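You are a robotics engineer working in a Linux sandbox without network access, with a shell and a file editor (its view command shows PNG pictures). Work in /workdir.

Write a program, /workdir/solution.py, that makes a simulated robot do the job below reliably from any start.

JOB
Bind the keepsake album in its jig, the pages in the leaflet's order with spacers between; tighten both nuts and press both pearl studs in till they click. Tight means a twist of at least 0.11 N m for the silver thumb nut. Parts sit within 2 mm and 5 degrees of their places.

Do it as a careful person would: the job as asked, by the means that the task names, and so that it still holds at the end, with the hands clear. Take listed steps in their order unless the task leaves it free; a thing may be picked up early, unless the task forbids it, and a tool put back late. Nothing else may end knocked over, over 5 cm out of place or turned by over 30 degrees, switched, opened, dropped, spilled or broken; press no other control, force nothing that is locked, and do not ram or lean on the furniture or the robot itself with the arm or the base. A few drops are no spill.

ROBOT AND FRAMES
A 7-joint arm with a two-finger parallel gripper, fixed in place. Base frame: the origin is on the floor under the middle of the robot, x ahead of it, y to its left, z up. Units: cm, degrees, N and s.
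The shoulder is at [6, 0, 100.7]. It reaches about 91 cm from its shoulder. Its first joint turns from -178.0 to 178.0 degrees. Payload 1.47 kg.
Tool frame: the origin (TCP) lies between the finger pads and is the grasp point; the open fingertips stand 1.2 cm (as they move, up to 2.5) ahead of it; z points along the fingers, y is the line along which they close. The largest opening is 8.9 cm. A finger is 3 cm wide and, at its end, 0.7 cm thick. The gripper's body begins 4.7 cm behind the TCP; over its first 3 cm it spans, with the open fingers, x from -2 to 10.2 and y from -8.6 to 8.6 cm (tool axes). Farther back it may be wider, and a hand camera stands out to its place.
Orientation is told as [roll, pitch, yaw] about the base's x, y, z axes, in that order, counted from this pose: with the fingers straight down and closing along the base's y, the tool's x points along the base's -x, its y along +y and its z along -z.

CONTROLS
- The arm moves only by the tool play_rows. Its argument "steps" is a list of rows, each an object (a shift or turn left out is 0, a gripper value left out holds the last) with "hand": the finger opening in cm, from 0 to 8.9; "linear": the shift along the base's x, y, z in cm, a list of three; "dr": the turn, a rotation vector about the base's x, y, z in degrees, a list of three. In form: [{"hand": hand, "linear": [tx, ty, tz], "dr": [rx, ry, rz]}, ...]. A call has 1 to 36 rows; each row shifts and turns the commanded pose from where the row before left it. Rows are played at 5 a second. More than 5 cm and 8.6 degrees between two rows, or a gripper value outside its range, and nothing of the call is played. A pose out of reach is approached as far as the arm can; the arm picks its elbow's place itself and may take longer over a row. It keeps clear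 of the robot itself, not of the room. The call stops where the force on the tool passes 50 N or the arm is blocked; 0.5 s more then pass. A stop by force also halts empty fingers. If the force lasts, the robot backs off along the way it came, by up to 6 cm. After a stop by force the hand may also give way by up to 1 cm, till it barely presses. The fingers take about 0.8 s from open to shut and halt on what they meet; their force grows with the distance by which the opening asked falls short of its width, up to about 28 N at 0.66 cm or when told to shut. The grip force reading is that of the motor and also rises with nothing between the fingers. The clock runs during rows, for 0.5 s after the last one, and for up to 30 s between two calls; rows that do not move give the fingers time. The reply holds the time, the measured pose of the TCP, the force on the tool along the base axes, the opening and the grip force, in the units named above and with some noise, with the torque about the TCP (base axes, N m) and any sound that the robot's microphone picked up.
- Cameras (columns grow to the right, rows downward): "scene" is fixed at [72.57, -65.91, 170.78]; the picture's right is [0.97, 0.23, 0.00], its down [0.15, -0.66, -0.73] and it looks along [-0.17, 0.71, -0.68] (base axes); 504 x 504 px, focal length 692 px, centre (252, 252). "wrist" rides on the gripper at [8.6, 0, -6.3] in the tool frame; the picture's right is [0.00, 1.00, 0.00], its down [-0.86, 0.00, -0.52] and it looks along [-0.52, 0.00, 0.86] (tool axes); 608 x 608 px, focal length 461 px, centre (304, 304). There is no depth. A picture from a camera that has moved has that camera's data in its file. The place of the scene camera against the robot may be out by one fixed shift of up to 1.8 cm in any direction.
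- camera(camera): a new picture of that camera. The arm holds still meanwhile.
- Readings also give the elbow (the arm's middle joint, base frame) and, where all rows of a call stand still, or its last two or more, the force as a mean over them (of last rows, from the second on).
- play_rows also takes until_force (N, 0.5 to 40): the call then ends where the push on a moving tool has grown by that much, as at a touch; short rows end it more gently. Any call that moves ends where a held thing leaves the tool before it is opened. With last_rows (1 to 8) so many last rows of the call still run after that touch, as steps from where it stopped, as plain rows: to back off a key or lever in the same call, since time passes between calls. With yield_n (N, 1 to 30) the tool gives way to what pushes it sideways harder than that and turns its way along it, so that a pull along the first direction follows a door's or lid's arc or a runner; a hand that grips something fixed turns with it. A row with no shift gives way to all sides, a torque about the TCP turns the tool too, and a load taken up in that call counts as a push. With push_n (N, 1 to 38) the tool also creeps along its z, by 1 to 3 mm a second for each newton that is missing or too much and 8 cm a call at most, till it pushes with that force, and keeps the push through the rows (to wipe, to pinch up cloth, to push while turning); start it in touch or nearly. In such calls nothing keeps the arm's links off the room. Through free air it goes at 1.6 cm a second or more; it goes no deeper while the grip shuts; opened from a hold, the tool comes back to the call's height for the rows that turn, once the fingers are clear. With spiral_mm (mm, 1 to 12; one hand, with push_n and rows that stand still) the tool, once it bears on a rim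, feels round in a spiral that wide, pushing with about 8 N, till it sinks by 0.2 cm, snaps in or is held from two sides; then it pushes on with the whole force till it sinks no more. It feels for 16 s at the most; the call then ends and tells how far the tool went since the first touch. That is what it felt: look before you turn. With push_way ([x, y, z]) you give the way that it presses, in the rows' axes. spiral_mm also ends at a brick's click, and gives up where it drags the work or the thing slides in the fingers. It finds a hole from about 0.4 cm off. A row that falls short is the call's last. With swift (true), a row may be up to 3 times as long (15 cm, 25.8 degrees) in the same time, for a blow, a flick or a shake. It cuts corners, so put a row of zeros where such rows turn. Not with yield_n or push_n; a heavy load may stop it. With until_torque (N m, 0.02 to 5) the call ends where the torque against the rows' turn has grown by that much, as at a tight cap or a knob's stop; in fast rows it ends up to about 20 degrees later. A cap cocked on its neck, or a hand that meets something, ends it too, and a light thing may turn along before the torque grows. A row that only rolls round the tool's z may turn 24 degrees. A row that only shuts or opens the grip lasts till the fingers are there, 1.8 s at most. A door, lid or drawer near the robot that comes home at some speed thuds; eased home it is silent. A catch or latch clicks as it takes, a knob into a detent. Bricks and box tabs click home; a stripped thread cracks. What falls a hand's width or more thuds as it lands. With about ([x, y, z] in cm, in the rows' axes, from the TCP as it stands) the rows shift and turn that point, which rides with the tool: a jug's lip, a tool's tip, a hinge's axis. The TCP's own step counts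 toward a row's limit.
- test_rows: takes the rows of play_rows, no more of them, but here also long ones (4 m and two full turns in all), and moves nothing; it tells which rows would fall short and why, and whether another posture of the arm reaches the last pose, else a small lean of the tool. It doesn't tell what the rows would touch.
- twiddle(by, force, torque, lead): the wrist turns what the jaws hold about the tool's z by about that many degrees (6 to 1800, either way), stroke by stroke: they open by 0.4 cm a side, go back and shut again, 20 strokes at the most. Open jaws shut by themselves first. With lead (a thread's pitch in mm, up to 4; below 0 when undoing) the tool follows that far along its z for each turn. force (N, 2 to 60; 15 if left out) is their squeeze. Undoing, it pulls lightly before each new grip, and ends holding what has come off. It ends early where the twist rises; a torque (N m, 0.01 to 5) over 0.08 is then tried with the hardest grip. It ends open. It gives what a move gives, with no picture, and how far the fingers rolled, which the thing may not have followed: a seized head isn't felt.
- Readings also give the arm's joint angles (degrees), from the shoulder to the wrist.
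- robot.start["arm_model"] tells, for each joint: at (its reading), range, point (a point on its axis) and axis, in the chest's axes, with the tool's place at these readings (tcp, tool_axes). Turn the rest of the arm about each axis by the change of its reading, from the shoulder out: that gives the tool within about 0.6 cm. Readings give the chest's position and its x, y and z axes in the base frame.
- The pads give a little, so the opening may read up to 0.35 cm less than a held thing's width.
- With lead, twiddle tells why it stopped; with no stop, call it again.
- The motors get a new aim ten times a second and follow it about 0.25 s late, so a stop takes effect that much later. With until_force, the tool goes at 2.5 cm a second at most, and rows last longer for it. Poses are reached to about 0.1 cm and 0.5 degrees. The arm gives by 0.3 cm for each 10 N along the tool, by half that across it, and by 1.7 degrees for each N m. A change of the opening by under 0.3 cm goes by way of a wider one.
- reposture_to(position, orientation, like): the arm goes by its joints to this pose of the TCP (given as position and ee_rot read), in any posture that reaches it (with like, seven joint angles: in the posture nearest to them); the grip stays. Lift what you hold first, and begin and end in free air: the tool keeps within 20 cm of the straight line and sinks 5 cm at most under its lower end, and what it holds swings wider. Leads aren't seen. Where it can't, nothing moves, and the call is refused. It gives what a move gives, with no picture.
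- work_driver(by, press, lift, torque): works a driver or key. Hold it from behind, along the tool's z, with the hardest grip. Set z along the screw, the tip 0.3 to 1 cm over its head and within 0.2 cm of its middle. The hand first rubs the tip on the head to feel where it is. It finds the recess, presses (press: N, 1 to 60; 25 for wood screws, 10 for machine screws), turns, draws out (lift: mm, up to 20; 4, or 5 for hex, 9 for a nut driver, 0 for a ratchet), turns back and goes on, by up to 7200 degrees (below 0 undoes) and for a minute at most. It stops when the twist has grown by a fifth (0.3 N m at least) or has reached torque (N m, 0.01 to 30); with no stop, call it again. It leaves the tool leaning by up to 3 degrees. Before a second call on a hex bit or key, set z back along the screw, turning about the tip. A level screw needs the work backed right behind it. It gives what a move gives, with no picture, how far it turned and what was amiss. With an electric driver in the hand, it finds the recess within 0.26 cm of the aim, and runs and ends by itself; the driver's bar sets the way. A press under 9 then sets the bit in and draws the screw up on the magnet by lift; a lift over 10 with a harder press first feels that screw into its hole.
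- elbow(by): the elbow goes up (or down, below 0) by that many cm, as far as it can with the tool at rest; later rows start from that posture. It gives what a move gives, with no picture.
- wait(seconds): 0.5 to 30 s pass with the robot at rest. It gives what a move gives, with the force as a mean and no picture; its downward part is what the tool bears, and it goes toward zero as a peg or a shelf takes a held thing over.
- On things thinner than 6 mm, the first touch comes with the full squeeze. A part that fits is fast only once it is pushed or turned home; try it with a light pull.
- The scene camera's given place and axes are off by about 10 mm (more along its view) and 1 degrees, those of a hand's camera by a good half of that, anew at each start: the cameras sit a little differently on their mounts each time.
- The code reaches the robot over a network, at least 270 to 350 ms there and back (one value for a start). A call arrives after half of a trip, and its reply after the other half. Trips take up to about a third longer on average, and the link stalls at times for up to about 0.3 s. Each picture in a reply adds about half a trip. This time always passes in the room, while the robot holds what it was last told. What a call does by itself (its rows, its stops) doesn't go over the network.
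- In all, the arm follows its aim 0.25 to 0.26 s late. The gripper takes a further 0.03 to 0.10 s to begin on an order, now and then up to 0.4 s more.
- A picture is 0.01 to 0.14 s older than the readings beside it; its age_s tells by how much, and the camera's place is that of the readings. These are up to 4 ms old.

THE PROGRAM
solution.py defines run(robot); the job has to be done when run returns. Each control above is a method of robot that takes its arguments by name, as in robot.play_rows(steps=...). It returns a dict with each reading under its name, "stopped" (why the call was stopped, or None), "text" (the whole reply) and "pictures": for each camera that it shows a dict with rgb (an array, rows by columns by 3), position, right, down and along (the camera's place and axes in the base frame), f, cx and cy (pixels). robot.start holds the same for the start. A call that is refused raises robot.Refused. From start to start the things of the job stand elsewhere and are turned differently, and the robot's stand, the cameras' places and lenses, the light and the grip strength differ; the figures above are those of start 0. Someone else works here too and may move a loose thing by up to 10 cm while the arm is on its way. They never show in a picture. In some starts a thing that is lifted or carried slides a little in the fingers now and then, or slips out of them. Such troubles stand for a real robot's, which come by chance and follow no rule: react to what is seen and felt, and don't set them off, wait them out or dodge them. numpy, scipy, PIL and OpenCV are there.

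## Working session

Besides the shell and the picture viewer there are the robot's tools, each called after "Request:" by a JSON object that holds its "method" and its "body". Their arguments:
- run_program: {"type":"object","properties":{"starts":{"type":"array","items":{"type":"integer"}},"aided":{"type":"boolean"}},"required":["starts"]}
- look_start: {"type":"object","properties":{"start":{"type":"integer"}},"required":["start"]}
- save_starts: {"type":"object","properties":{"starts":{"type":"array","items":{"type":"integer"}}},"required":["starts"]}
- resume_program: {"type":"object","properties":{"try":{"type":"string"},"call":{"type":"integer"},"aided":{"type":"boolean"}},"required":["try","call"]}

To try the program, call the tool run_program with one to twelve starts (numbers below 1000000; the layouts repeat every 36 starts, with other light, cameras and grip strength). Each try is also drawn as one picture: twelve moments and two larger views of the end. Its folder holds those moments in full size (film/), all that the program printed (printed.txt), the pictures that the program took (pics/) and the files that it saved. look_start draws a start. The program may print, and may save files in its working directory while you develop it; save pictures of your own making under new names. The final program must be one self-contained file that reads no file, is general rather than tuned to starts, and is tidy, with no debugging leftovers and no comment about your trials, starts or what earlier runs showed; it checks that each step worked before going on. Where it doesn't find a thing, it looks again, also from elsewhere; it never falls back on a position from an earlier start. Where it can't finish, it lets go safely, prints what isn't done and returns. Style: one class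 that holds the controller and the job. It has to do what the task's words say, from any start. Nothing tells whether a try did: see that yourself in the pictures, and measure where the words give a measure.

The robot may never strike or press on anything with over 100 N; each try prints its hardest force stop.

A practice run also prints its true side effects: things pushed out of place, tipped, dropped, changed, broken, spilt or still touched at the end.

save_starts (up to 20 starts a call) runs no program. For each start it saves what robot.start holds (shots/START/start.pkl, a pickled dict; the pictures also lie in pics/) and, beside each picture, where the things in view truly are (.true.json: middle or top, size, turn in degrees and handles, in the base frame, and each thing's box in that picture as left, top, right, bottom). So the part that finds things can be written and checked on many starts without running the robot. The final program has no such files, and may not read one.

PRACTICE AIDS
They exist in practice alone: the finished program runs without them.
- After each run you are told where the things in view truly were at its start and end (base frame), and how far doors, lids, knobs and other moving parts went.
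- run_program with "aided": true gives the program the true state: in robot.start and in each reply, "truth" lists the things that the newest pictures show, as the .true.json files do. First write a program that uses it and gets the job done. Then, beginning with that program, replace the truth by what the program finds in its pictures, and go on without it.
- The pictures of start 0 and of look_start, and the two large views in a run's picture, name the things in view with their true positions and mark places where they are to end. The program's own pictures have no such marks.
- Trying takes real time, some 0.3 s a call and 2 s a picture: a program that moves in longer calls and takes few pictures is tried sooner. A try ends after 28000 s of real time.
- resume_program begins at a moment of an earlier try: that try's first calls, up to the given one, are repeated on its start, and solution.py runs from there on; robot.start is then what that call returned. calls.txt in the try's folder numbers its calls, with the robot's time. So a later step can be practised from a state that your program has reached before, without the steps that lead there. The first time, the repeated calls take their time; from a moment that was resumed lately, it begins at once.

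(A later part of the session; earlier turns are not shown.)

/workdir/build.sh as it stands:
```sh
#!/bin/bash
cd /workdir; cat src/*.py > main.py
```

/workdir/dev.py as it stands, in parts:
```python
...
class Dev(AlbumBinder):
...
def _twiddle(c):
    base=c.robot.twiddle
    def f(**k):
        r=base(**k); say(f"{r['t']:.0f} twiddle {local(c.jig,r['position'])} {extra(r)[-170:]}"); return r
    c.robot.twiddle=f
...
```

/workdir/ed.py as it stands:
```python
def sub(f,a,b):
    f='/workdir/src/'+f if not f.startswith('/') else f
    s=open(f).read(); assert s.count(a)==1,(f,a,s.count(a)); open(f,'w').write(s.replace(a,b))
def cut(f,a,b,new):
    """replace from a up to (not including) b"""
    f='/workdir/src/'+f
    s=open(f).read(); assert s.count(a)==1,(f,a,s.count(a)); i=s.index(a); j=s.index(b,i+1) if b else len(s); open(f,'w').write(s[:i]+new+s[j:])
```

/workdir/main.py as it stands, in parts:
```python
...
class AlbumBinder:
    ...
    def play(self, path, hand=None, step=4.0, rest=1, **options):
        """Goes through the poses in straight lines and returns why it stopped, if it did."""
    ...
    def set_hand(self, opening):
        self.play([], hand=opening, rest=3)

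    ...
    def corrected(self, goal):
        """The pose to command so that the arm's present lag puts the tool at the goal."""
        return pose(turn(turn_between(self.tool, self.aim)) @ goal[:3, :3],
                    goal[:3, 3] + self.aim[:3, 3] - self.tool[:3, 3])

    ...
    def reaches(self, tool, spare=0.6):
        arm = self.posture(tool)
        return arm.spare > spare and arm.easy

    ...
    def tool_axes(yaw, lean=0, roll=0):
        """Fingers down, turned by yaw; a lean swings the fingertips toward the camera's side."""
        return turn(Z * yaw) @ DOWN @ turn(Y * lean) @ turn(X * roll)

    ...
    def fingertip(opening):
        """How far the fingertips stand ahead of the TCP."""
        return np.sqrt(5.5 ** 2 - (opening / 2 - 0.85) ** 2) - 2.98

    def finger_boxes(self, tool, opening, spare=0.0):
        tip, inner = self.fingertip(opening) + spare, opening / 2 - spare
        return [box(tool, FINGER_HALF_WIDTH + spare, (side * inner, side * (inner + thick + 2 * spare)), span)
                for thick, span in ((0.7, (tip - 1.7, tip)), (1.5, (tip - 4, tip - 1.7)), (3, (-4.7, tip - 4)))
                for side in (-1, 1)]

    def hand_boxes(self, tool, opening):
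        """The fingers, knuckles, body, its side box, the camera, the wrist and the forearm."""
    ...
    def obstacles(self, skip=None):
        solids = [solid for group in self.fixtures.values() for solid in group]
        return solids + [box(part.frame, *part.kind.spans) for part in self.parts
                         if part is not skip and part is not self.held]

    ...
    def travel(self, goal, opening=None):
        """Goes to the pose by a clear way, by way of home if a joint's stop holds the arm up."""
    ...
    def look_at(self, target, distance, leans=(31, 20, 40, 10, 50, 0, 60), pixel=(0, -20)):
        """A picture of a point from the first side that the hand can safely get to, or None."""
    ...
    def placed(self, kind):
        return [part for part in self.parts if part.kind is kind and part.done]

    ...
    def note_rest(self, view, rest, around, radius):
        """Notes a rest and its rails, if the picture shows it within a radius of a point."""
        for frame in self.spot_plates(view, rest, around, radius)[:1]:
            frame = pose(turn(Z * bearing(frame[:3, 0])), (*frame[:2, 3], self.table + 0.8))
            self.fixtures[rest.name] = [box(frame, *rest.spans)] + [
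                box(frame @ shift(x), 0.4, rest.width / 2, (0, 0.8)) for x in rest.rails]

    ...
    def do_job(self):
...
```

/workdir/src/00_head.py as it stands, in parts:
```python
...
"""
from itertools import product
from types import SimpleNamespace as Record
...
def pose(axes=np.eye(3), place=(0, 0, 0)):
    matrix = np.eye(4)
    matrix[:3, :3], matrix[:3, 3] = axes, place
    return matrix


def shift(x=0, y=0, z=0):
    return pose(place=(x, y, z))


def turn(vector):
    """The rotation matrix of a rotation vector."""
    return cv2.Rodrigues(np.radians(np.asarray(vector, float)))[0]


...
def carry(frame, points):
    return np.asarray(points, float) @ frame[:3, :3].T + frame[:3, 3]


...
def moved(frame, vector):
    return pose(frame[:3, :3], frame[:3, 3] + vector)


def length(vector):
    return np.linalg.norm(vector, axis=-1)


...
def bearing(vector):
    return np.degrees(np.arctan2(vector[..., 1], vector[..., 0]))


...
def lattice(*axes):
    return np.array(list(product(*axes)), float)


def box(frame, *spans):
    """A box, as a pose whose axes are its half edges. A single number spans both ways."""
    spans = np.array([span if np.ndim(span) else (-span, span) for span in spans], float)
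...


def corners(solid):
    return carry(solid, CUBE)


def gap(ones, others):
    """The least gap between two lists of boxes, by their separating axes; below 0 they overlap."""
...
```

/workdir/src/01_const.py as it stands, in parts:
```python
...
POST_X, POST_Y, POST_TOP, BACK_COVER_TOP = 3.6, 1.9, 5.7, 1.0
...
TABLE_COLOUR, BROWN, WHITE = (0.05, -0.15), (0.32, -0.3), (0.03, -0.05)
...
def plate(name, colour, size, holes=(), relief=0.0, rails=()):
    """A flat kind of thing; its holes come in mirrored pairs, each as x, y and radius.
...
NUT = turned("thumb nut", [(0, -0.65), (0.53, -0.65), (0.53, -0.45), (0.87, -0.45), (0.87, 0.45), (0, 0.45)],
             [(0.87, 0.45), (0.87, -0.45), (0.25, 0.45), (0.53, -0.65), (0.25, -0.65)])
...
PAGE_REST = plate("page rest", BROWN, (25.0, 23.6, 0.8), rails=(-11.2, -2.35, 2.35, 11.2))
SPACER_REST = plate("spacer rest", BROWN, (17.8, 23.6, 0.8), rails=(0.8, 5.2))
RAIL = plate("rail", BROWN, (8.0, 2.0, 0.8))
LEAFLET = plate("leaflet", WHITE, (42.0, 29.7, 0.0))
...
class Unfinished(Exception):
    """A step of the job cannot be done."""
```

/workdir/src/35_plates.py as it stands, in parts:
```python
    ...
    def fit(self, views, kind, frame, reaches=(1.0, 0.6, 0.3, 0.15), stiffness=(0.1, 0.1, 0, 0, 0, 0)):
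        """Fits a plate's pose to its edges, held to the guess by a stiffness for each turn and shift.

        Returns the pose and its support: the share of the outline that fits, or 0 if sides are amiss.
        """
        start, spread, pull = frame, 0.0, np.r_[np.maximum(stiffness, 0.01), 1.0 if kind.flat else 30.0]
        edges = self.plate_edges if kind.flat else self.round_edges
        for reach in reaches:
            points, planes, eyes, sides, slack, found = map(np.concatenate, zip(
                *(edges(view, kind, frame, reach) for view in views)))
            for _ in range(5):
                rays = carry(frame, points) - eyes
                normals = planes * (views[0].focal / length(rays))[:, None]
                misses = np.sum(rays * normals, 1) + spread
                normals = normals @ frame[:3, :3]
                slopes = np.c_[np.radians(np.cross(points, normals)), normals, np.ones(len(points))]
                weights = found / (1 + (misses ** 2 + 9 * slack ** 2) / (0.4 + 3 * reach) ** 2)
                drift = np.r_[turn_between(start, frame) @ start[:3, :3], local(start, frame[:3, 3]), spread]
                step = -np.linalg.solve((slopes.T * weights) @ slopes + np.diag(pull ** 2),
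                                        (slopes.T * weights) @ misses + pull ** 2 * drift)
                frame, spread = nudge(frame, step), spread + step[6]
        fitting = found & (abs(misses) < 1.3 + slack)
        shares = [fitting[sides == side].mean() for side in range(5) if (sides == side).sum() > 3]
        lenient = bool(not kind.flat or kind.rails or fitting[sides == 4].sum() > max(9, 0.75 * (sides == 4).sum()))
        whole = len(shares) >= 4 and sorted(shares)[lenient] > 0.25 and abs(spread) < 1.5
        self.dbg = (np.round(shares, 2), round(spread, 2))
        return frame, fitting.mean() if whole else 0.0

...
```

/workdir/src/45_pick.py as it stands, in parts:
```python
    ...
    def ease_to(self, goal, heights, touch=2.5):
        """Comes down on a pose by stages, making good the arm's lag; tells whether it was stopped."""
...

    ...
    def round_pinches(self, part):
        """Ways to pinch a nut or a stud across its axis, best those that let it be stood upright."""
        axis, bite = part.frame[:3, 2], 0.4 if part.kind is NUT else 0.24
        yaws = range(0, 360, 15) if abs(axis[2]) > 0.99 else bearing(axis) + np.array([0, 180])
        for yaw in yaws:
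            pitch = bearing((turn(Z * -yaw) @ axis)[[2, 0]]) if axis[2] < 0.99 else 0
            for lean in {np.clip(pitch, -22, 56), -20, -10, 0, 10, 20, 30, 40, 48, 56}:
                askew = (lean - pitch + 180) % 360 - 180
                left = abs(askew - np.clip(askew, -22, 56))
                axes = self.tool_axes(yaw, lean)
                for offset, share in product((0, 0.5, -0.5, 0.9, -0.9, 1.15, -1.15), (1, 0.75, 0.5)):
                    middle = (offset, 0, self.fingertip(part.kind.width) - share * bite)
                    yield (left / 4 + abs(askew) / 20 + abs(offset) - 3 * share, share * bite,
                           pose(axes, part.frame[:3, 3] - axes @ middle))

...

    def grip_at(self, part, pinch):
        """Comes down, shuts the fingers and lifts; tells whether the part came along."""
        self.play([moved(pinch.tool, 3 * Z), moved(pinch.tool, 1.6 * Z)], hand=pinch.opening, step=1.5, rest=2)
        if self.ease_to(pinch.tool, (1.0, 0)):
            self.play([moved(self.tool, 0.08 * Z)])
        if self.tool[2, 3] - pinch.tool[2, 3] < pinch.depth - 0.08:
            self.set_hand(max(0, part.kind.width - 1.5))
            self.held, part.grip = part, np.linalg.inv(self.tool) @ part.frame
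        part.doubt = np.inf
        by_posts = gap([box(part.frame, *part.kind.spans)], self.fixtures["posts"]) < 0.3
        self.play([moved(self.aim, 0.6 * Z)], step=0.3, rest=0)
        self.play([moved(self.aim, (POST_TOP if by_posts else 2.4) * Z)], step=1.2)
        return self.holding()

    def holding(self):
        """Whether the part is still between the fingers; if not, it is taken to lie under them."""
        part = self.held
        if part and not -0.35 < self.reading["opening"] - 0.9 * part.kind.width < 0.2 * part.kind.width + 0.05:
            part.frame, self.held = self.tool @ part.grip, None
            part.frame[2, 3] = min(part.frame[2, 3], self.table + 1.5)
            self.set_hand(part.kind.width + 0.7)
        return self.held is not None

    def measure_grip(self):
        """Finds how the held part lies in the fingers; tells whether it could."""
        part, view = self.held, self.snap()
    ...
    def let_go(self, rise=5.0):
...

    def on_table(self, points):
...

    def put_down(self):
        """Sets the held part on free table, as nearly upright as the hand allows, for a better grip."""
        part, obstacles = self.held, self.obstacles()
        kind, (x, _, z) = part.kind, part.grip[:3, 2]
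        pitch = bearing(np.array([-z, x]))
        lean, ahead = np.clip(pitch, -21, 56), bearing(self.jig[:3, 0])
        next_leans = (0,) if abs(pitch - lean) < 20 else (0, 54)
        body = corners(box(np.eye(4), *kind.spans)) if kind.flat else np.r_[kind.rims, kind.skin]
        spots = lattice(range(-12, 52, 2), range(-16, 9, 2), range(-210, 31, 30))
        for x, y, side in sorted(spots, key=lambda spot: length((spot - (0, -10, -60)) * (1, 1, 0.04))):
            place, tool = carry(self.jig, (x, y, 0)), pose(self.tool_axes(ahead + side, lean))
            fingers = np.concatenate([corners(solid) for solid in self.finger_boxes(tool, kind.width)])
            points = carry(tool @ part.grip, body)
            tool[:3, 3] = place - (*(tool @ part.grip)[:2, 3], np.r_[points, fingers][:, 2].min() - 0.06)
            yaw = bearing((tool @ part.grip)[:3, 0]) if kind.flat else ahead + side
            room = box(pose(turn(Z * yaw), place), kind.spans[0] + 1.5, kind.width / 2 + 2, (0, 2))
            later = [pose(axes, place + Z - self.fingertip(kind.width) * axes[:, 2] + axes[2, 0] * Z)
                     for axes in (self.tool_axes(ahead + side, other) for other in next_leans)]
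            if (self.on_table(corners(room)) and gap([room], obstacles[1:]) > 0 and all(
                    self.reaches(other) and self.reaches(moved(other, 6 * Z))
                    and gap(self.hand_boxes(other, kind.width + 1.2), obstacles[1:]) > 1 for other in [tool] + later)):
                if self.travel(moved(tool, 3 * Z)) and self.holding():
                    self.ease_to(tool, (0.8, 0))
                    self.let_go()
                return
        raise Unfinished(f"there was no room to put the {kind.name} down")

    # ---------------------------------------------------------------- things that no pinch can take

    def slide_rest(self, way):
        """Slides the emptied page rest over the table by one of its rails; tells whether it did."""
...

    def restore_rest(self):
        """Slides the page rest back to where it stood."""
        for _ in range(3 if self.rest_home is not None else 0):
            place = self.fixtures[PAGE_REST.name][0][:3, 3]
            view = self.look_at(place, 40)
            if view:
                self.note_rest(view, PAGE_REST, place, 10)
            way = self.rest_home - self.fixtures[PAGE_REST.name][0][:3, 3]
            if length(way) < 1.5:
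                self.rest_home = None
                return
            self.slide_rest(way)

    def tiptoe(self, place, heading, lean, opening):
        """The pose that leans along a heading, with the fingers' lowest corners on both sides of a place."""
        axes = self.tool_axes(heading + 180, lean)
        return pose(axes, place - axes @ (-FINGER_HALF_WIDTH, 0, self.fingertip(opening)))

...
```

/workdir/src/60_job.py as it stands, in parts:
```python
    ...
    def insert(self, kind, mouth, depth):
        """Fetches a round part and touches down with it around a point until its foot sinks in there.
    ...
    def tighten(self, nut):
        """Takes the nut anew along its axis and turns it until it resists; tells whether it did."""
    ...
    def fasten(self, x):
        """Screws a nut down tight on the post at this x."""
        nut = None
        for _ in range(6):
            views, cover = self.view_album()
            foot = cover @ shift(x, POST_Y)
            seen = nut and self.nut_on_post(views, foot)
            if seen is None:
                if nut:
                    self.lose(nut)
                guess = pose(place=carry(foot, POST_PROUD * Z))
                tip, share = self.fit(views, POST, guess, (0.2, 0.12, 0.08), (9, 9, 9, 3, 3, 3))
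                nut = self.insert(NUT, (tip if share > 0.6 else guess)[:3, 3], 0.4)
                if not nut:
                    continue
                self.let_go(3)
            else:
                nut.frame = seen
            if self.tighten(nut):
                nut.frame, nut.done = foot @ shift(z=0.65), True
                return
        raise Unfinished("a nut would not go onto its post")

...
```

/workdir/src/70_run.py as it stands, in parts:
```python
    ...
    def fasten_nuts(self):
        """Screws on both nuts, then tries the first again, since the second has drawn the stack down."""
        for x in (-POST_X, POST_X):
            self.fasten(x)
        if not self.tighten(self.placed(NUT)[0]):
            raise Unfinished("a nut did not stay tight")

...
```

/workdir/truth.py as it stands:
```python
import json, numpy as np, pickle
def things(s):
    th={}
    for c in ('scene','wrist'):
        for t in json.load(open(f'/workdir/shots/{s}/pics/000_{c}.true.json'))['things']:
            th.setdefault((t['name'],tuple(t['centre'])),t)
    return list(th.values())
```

```bash
cd /workdir && cat solution.py; cat tab2.py | head -30; python tab2.py 2>/dev/null | cut -c1-200 | head -40
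```

```text
import sys; sys.path.insert(0,'/workdir')
from dev import *
import dev
def run(robot):
    c=Dev(robot); c.find_jig(); c.read_leaflet(); c.take_stock(carry(c.jig,(0,-3,0)),34); c.take_stock(carry(c.jig,(28,-3,0)),40)
    kind=PAGES[4]
    part=c.fetch(kind,lambda g:True); c.measure_grip(); c.put_down()
    for name,pre,lean,close,push in (('a',0.3,0,1.5,0),('b',0.6,0,1.5,0),('c',0.1,0,1.5,8),('d',0.3,14,1.5,0),('e',0.3,0,0.45,0),('f',0.6,22,1.5,0),('g',0.15,0,1.5,0),('h',0.6,0,0.45,0),('i',0.9,0,1.5,0)):
        part=c.find(kind)
        if not c.examine(part): continue
        flat=pose(turn(Z*bearing(part.frame[:3,0])),(*part.frame[:2,3],c.table))
        opts=[]
        for side in (0,180):
            axes=c.tool_axes(bearing(flat[:3,0])+side,lean)
            opts.append(pose(axes,flat[:3,3]+Z*1.48*abs(axes[2,0])-c.fingertip(5.9)*axes[:,2]))
        T=max(opts,key=lambda T:c.reaches(T)+0.1*T[:3,1]@c.tool[:3,1])
        if not c.travel(moved(T,3*Z),5.9): print(name,'no way'); continue
        c.ease_to(T,(1.6,1.0,0.1)); c.play([moved(c.aim,-(pre+0.1)*Z)],step=0.2,rest=3); f1=c.reading['ft_force'][2]; z1=c.tool[2,3]-T[2,3]
        if push: c.play([],hand=5.2-close,rest=6,push_n=push)
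        else: c.set_hand(5.2-close)
        f2=c.reading['ft_force'][2]; o1=c.reading['opening']; z2=c.tool[2,3]-T[2,3]
        c.held,part.grip=part,np.linalg.inv(c.tool)@part.frame
        c.play([moved(c.tool,0.6*Z)],step=0.3,rest=0); c.play([moved(c.aim,2.4*Z)],step=1.2); o2=c.reading['opening']; m=''
        if c.holding():
            c.measure_grip(); m=gd(part.grip); A=c.aim
            for k in range(2): c.play([moved(A,8*Z),pose(turn(Z*25)@A[:3,:3],A[:3,3]+(8,-8,8)),moved(A,8*Z),A],step=4.5)
            m+=f" o3 {c.reading['opening']}"
            if c.holding(): c.measure_grip(); m+=' '+gd(part.grip); c.put_down()
        part.doubt=np.inf
        with open('exp.txt','a') as f: print(name,f"F {f1} {f2} z {z1:.2f} {z2:.2f} o {o1} {o2} {m}",file=f)
from dev import *
from truth import things
import pickle
JJ={}
for s in range(36):
    st=pickle.load(open(f'shots/{s}/start.pkl','rb')); b=AlbumBinder(Record(start=st))
    J=b.spot_jig(b.view_of(st['pictures']['scene'])); J[2,3]=74; JJ[s]=J
    th=things(s); o=f"{s:2d} J({J[0,3]:.0f},{J[1,3]:.0f},{bearing(J[:3,0]):.0f}) "
    for n,c in (('front cover','C'),('silver thumb nut','N'),('pearl stud','S')):
        for t in th:
            if t['name']==n:
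                p=local(J,t['centre']); r=length((np.array(t['centre'])-SHOULDER)[:2])
                o+=f"{c}({p[0]:.0f},{p[1]:.0f},{p[2]:.1f}"+(f" t{t['tilt']}" if t['tilt'] else '')+(f" y{t['yaw']-bearing(J[:3,0]):.0f}" if c=='C' else '')+f" r{r:.0f}) "
    print(o)
pickle.dump(JJ,open('JJ.pkl','wb'))
 0 J(55,34,-48) C(35,13,1.3 t11 y-23 r85) N(-28,-9,1.3 r55) N(-29,-2,1.3 r61) S(8,-11,0.8 r51) 
 1 J(56,30,-48) C(38,8,1.6 t32 y124 r81) N(-3,-11,0.5 r47) N(11,-8,0.5 r54) S(6,-12,0.8 r48) 
 2 J(54,20,-40) C(42,6,0.6 t10 y148 r84) N(-31,8,0.5 r55) N(-28,16,0.5 r62) S(-0,10,0.8 r61) S(-30,-10,0.8 r37) 
 3 J(51,35,-48) C(36,13,0.2 y174 r81) N(-1,-15,0.5 r42) N(-27,-8,0.5 r54) S(-0,6,0.8 r63) S(-20,10,0.8 r69) 
 4 J(50,36,-48) C(34,14,1.2 t24 y119 r80) N(-4,-9,0.5 r48) N(-30,-9,0.5 r55) S(-7,11,0.8 r68) S(-22,-16,0.8 r45) 
 5 J(52,25,-48) C(31,8,1.8 y-18 r73) N(-29,18,0.5 r71) N(-1,-14,0.5 r39) S(7,-8,0.8 r47) 
 6 J(56,39,-48) C(39,9,1.1 t19 y28 r84) N(-21,16,0.5 r81) N(-2,-12,0.5 r51) S(2,-17,0.8 r46) S(-4,-18,0.8 r45) 
 7 J(45,30,-48) C(46,9,1.1 t9 y180 r77) N(3,-10,0.5 r39) N(-21,17,0.5 r68) S(-3,-8,0.8 r41) S(-3,-5,0.8 r44) 
 8 J(44,33,-48) C(44,12,1.1 t10 y-113 r77) N(9,-12,0.5 r40) N(-24,3,1.3 r58) S(-21,-18,0.8 r38) 
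 9 J(51,31,-48) C(31,11,1.4 t20 y184 r76) N(2,-12,0.5 r43) N(4,-7,0.5 r48) S(-27,-18,0.8 r41) S(-4,-14,0.8 r40) 
10 J(56,24,-48) C(37,15,1.2 t12 y-86 r86) N(-28,-13,0.5 r42) S(-29,-6,0.8 r49) S(-1,10,0.8 r65) 
11 J(51,25,-40) C(44,4,1.2 t9 y205 r81) N(6,-12,0.5 r44) N(-5,-14,0.5 r36) S(-30,-3,0.8 r47) S(-28,-15,0.8 r34) 
12 J(49,20,-48) C(37,12,1.4 t12 y54 r76) N(5,-12,0.5 r38) N(-32,-3,0.5 r46) S(-20,-18,0.8 r28) S(-25,-17,0.8 r30) 
13 J(48,36,-48) C(40,14,0.6 t4 y-70 r81) N(16,-11,0.5 r48) N(6,-14,0.5 r42) S(-18,-18,0.8 r41) S(-25,-17,0.8 r46) 
14 J(52,25,-48) C(31,10,1.2 t10 y121 r75) N(-30,5,0.8 t31 r58) N(-3,-6,0.5 r46) S(-22,10,0.8 r62) S(5,-7,0.8 r47) 
15 J(56,18,-40) C(37,3,1.3 t15 y-135 r80) N(0,-12,0.5 r43) N(8,-14,0.5 r47) S(-6,3,0.8 r53) S(-32,-9,0.8 r38) 
16 J(53,34,-48) C(33,10,1.6 t6 y2 r78) N(-23,17,0.5 r77) N(-28,-3,0.9 t90 r59) S(-2,-8,0.8 r50) S(-22,12,0.8 r72) 
17 J(57,15,-48) C(31,11,0.7 t5 y-122 r80) N(4,-14,0.5 r44) N(-5,4,0.5 r55) S(-2,-11,0.8 r43) S(-8,-9,0.8 r41) 
18 J(51,35,-48) C(39,11,1.8 t15 y156 r80) N(-25,-14,0.5 r48) N(-26,-4,0.5 r57) S(4,-5,0.8 r52) S(-27,-8,0.8 r54) 
19 J(52,24,-48) C(45,10,1.2 t11 y4 r84) N(-27,2,0.5 r54) N(6,-11,0.5 r44) S(-1,-9,0.8 r43) S(-19,13,0.8 r64) 
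20 J(56,28,-48) C(37,7,1.0 y-88 r80) N(12,-9,0.5 r54) N(-27,-18,0.5 r41) S(-24,-18,0.8 r40) S(8,-10,0.8 r51) 
21 J(54,36,-48) C(35,5,1.8 y-2 r77) N(-29,-15,0.5 r51) N(-25,-18,0.5 r47) S(4,-6,0.8 r55) S(5,-12,0.8 r50) 
22 J(51,32,-48) C(37,4,1.6 t15 y183 r73) N(5,-14,0.5 r42) N(-30,-11,0.5 r50) S(9,7,0.8 r64) S(-3,-6,0.8 r49) 
23 J(59,30,-40) C(32,8,1.1 t9 y218 r84) N(-32,8,0.5 r65) N(-32,-1,0.5 r57) S(-8,-9,0.8 r50) S(-2,-10,0.8 r51) 
24 J(57,32,-48) C(28,13,1.1 t10 y-78 r82) N(-5,-9,0.5 r51) N(-9,-12,0.5 r47) S(-11,-4,0.8 r55) S(-8,8,0.8 r68) 
25 J(55,23,-48) C(36,11,1.3 t26 y-53 r81) N(4,-16,0.5 r40) N(-27,-20,0.5 r33) S(-4,-15,0.8 r39) S(7,-10,0.8 r47) 
26 J(53,12,-48) C(33,14,0.2 y-10 r80) N(1,10,0.5 r58) N(-26,-2,1.3 r42) S(-24,23,0.8 r66) S(-25,13,0.8 r57) 
27 J(50,26,-48) C(32,11,1.4 t13 y-87 r75) N(0,-8,0.5 r44) N(4,-13,0.5 r40) S(-7,-9,0.8 r41) S(-36,-2,0.8 r54) 
28 J(58,17,-48) C(33,13,0.2 y-24 r83) N(-12,-9,0.5 r42) S(-30,16,0.8 r67) S(-12,-14,0.8 r38) 
29 J(45,25,-48) C(38,10,1.8 t8 y24 r71) N(1,-7,0.5 r39) N(-21,13,0.5 r60) S(-11,6,0.8 r51) S(-10,-2,0.8 r43) 
30 J(57,20,-48) C(39,11,1.0 t18 y144 r85) N(-34,4,0.5 r57) N(-29,-2,1.3 r50) S(-34,-9,0.8 r44) S(2,7,0.8 r62) 
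31 J(64,29,-48) C(1,-10,0.2 y37 r55) N(-7,-17,0.5 r46) N(-24,-21,0.5 r42) S(-31,-15,0.8 r49) 
32 J(49,20,-48) C(1,-11,0.2 y-118 r38) N(-9,-10,0.5 r36) S(-10,6,0.8 r51) 
33 J(51,33,-40) C(32,5,0.9 t7 y-102 r74) N(-4,-8,0.5 r47) N(-29,2,0.5 r58) S(-2,8,0.8 r63) S(1,-11,0.8 r45) 
34 J(48,28,-48) C(35,10,1.8 y3 r74) N(-2,7,0.5 r58) S(-25,14,0.8 r66) 
35 J(58,26,-48) C(34,7,1.5 t6 y-32 r81) N(3,-17,0.5 r44) N(-23,9,0.5 r66) S(-22,15,0.8 r72) S(-23,18,0.8 r75) 
```

```bash
cd /workdir && grep -h -E "grip_at" runs/035_start*/steps.txt | sed 's/  */ /g' | awk '{print $4,$5,$6}' | sort | uniq -c; grep -h -E "grip_at" runs/035_start*/steps.txt | sed 's/  */ /g' | grep -oE "(True|False) [a-z]+ [a-z\[]+|d0\.[0-9]+" | paste - - | sed 's/spacer \[/spacer/;s/[a-z]* page/page/' | sort | uniq -c
```

```text
     15 False blue page
      2 False pearl stud
     16 False purple page
      1 False thumb nut
     14 False yellow page
     10 True blue page
      7 True front cover
     10 True green page
     20 True pearl stud
     11 True pink page
     10 True purple page
      1 True spacer [-13.61
      1 True spacer [-13.74
      1 True spacer [-13.98
      1 True spacer [-14.39
      1 True spacer [-14.83
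      1 True spacer [-14.92
      1 True spacer [-15.13
      1 True spacer [-15.19
      1 True spacer [-15.31
      1 True spacer [-15.33
      1 True spacer [-15.44
      1 True spacer [-15.48
      1 True spacer [-15.5
      1 True spacer [-15.51
      1 True spacer [-15.69
      1 True spacer [-15.7
      1 True spacer [-15.83
      1 True spacer [-15.87
      2 True spacer [-15.91
      1 True spacer [-16.03
      2 True spacer [-16.08
      1 True spacer [-16.12
      1 True spacer [-16.16
      1 True spacer [-16.19
      1 True spacer [-16.25
      1 True spacer [-16.3
      2 True spacer [-16.43
      5 True spacer [-16.45
      2 True spacer [-16.46
      2 True spacer [-16.47
      1 True spacer [-16.54
      1 True spacer [-16.56
      1 True spacer [-16.63
      1 True spacer [-16.79
      1 True spacer [-16.83
      1 True spacer [-16.92
      1 True spacer [-16.93
      1 True spacer [-16.96
      1 True spacer [-16.97
      1 True spacer [-16.98
      1 True spacer [-17.
      1 True spacer [-17.02
      1 True spacer [-17.03
      1 True spacer [-17.04
      1 True spacer [-17.1
      1 True spacer [-17.57
      1 True spacer [-17.63
      1 True spacer [-17.75
      1 True spacer [-17.79
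      1 True spacer [-17.83
     14 True thumb nut
     11 True yellow page
     10 False page	d0.14
     34 False page	d0.20
      1 False page	d0.28
      1 False pearl stud	d0.12
      1 False pearl stud	d0.18
      1 False thumb nut	d0.40
      2 True front cover	d0.28
      3 True front cover	d0.35
      2 True front cover	d0.55
      1 True page	d0.14
      1 True page	d0.20
      2 True page	d0.28
     48 True page	d0.55
     14 True pearl stud	d0.12
      3 True pearl stud	d0.18
      3 True pearl stud	d0.24
      1 True spacer	d0.45
     58 True spacer	d0.55
     14 True thumb nut	d0.40
```

```bash
cd /workdir && cat ed.py && cat > /tmp/e1.py <<'EOF'
import sys; sys.path.insert(0,'/workdir')
from ed import *
sub('45_pick.py','''yield (left / 4 + abs(askew) / 20 + abs(offset) - 3 * share, share * bite,''','''yield (left / 4 + abs(askew) / 20 + abs(offset) - 3 * share, share * bite + 0.2,''')
cut('45_pick.py','    def grip_at(self','    def holding(self','''    def grip_at(self, part, pinch):
        """Comes down, shuts the fingers and lifts; tells whether the part came along.

        A page that lies flat is pinched gently, with the fingertips pressed onto what it lies on.
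        """
        pressed, width = moved(pinch.tool, -0.3 * Z), part.kind.width
        others = [box(other.frame, *other.kind.spans) for other in self.parts if other is not part]
        shallow = pinch.depth < 0.25 and all(gap(self.finger_boxes(pressed, width + 0.7), [other]) > 0
                                             for other in others)
        opening = width + 0.75 if shallow else pinch.opening
        self.play([moved(pinch.tool, 3 * Z), moved(pinch.tool, 1.6 * Z)], hand=opening, step=1.5, rest=2)
        if self.ease_to(pinch.tool, (1.0, 0)) and not shallow:
            self.play([moved(self.tool, 0.08 * Z)])
        if self.tool[2, 3] - pinch.tool[2, 3] < pinch.depth - 0.08 * (not shallow):
            if shallow:
                self.play([self.corrected(moved(pinch.tool, -0.6 * Z))], step=0.2, rest=3)
            self.set_hand(width - 0.45 if shallow else max(0, width - 1.5))
            self.held, part.grip = part, np.linalg.inv(self.tool) @ part.frame
        part.doubt = np.inf
        by_posts = gap([box(part.frame, *part.kind.spans)], self.fixtures["posts"]) < 0.3
        self.play([moved(self.tool if shallow else self.aim, 0.6 * Z)], step=0.3, rest=0)
        self.play([moved(self.aim, (POST_TOP if by_posts else 2.4) * Z)], step=1.2)
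        return self.holding()

''')
cut('45_pick.py','    def put_down(self','    # ---------------------------------------------------------------- things that no pinch','''    def resting_places(self, part):
        """Tool poses that set the held part on free table, as nearly upright as the hand allows."""
        kind, (x, _, z), obstacles = part.kind, part.grip[:3, 2], self.obstacles()[1:]
        pitch = bearing(np.array([-z, x]))
        lean, ahead = np.clip(pitch, -21, 56), bearing(self.jig[:3, 0])
        next_leans = (0,) if abs(pitch - lean) < 20 else (0, 54)
        body = corners(box(np.eye(4), *kind.spans)) if kind.flat else np.r_[kind.rims, kind.skin]
        spots = sorted(lattice(range(-30, 52, 2), range(-16, 9, 2), range(-210, 31, 30)),
                       key=lambda spot: length((spot - (0, -10, -60)) * (1, 1, 0.04)))
        for margin, (x, y, side) in product((1.5, 0.3), spots):
            place, tool = carry(self.jig, (x, y, 0)), pose(self.tool_axes(ahead + side, lean))
            yaw = bearing((tool @ part.grip)[:3, 0]) if kind.flat else ahead + side
            room = box(pose(turn(Z * yaw), place), kind.spans[0] + margin, kind.width / 2 + margin + 0.5, (0, 2))
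            if not self.on_table(corners(room)) or gap([room], obstacles) < 0:
                continue
            fingers = np.concatenate([corners(solid) for solid in self.finger_boxes(tool, kind.width)])
            lowest = np.r_[carry(tool @ part.grip, body), fingers][:, 2].min()
            tool[:3, 3] = place - (*(tool @ part.grip)[:2, 3], lowest - 0.06)
            later = [pose(axes, place + Z - self.fingertip(kind.width) * axes[:, 2] + axes[2, 0] * Z)
                     for axes in (self.tool_axes(ahead + side, other) for other in next_leans)]
            if all(self.reaches(other) and self.reaches(moved(other, 6 * Z))
                   and gap(self.hand_boxes(other, kind.width + 1.2), obstacles) > margin / 1.5
                   for other in [tool] + later):
                yield tool

    def put_down(self):
        """Sets the held part down for a better grip: on free table, or else back where it lay."""
        back = self.held.frame @ np.linalg.inv(self.held.grip)
        for tool in chain(islice(self.resting_places(self.held), 3), [back]):
            arrived = self.travel(moved(tool, 3 * Z))
            if not self.holding():
                return
            if arrived:
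                self.ease_to(tool, (0.8, 0))
                self.let_go()
                return
        raise Unfinished(f"there was no room to put the {self.held.kind.name} down")

''')
sub('00_head.py','from itertools import product','from itertools import chain, islice, product')
cut('45_pick.py','    def restore_rest(self','    def tiptoe(self','''    def restore_rest(self):
        """Slides the page rest back to where it stood, and looks for it anew where the fingers miss it."""
        for _ in range(4 if self.rest_home is not None else 0):
            place = self.fixtures[PAGE_REST.name][0][:3, 3]
            if length(self.rest_home - place) < 1:
                self.rest_home = None
                return
            view = not self.slide_rest(self.rest_home - place) and self.look_at(place, 40)
            if view:
                self.note_rest(view, PAGE_REST, place, 10)

''')
sub('01_const.py','RAIL = plate("rail", BROWN, (8.0, 2.0, 0.8))','RAIL = plate("rail", BROWN, (8.0, 2.8, 0.8))')
sub('60_job.py','''        """Screws a nut down tight on the post at this x."""''','''        """Screws a nut down tight on the post at this x, and returns it."""''')
sub('60_job.py','''                nut.frame, nut.done = foot @ shift(z=0.65), True
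                return
''','''                nut.frame, nut.done = foot @ shift(z=0.65), True
                return nut
''')
sub('70_run.py','''        for x in (-POST_X, POST_X):
            self.fasten(x)
        if not self.tighten(self.placed(NUT)[0]):''','''        first, _ = [self.fasten(x) for x in (-POST_X, POST_X)]
        if not self.tighten(first):''')
sub('35_plates.py','whole = len(shares) >= 4 and','whole = len(shares) >= 3 + kind.flat and')
EOF
python /tmp/e1.py && ./build.sh && python -c "import main"
```

```text
def sub(f,a,b):
    f='/workdir/src/'+f if not f.startswith('/') else f
    s=open(f).read(); assert s.count(a)==1,(f,a,s.count(a)); open(f,'w').write(s.replace(a,b))
def cut(f,a,b,new):
    """replace from a up to (not including) b"""
    f='/workdir/src/'+f
    s=open(f).read(); assert s.count(a)==1,(f,a,s.count(a)); i=s.index(a); j=s.index(b,i+1) if b else len(s); open(f,'w').write(s[:i]+new+s[j:])
```

```bash
cd /workdir && python - <<'EOF'
from ed import *
sub('45_pick.py','''        shallow = pinch.depth < 0.25 and all(gap(self.finger_boxes(pressed, width + 0.7), [other]) > 0
                                             for other in others)
''','''        shallow = pinch.depth < 0.25 and gap(self.finger_boxes(pressed, width + 0.75), others) > 0
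''')
EOF
./build.sh && cat > whole.py <<'EOF'
import sys; sys.path.insert(0,'/workdir')
from dev import *
import dev
def run(robot):
    c=Dev(robot); dev._twiddle(c); c.do_job(); print('t',c.reading['t'])
EOF
cp whole.py solution.py
```

```text
(no output)
```

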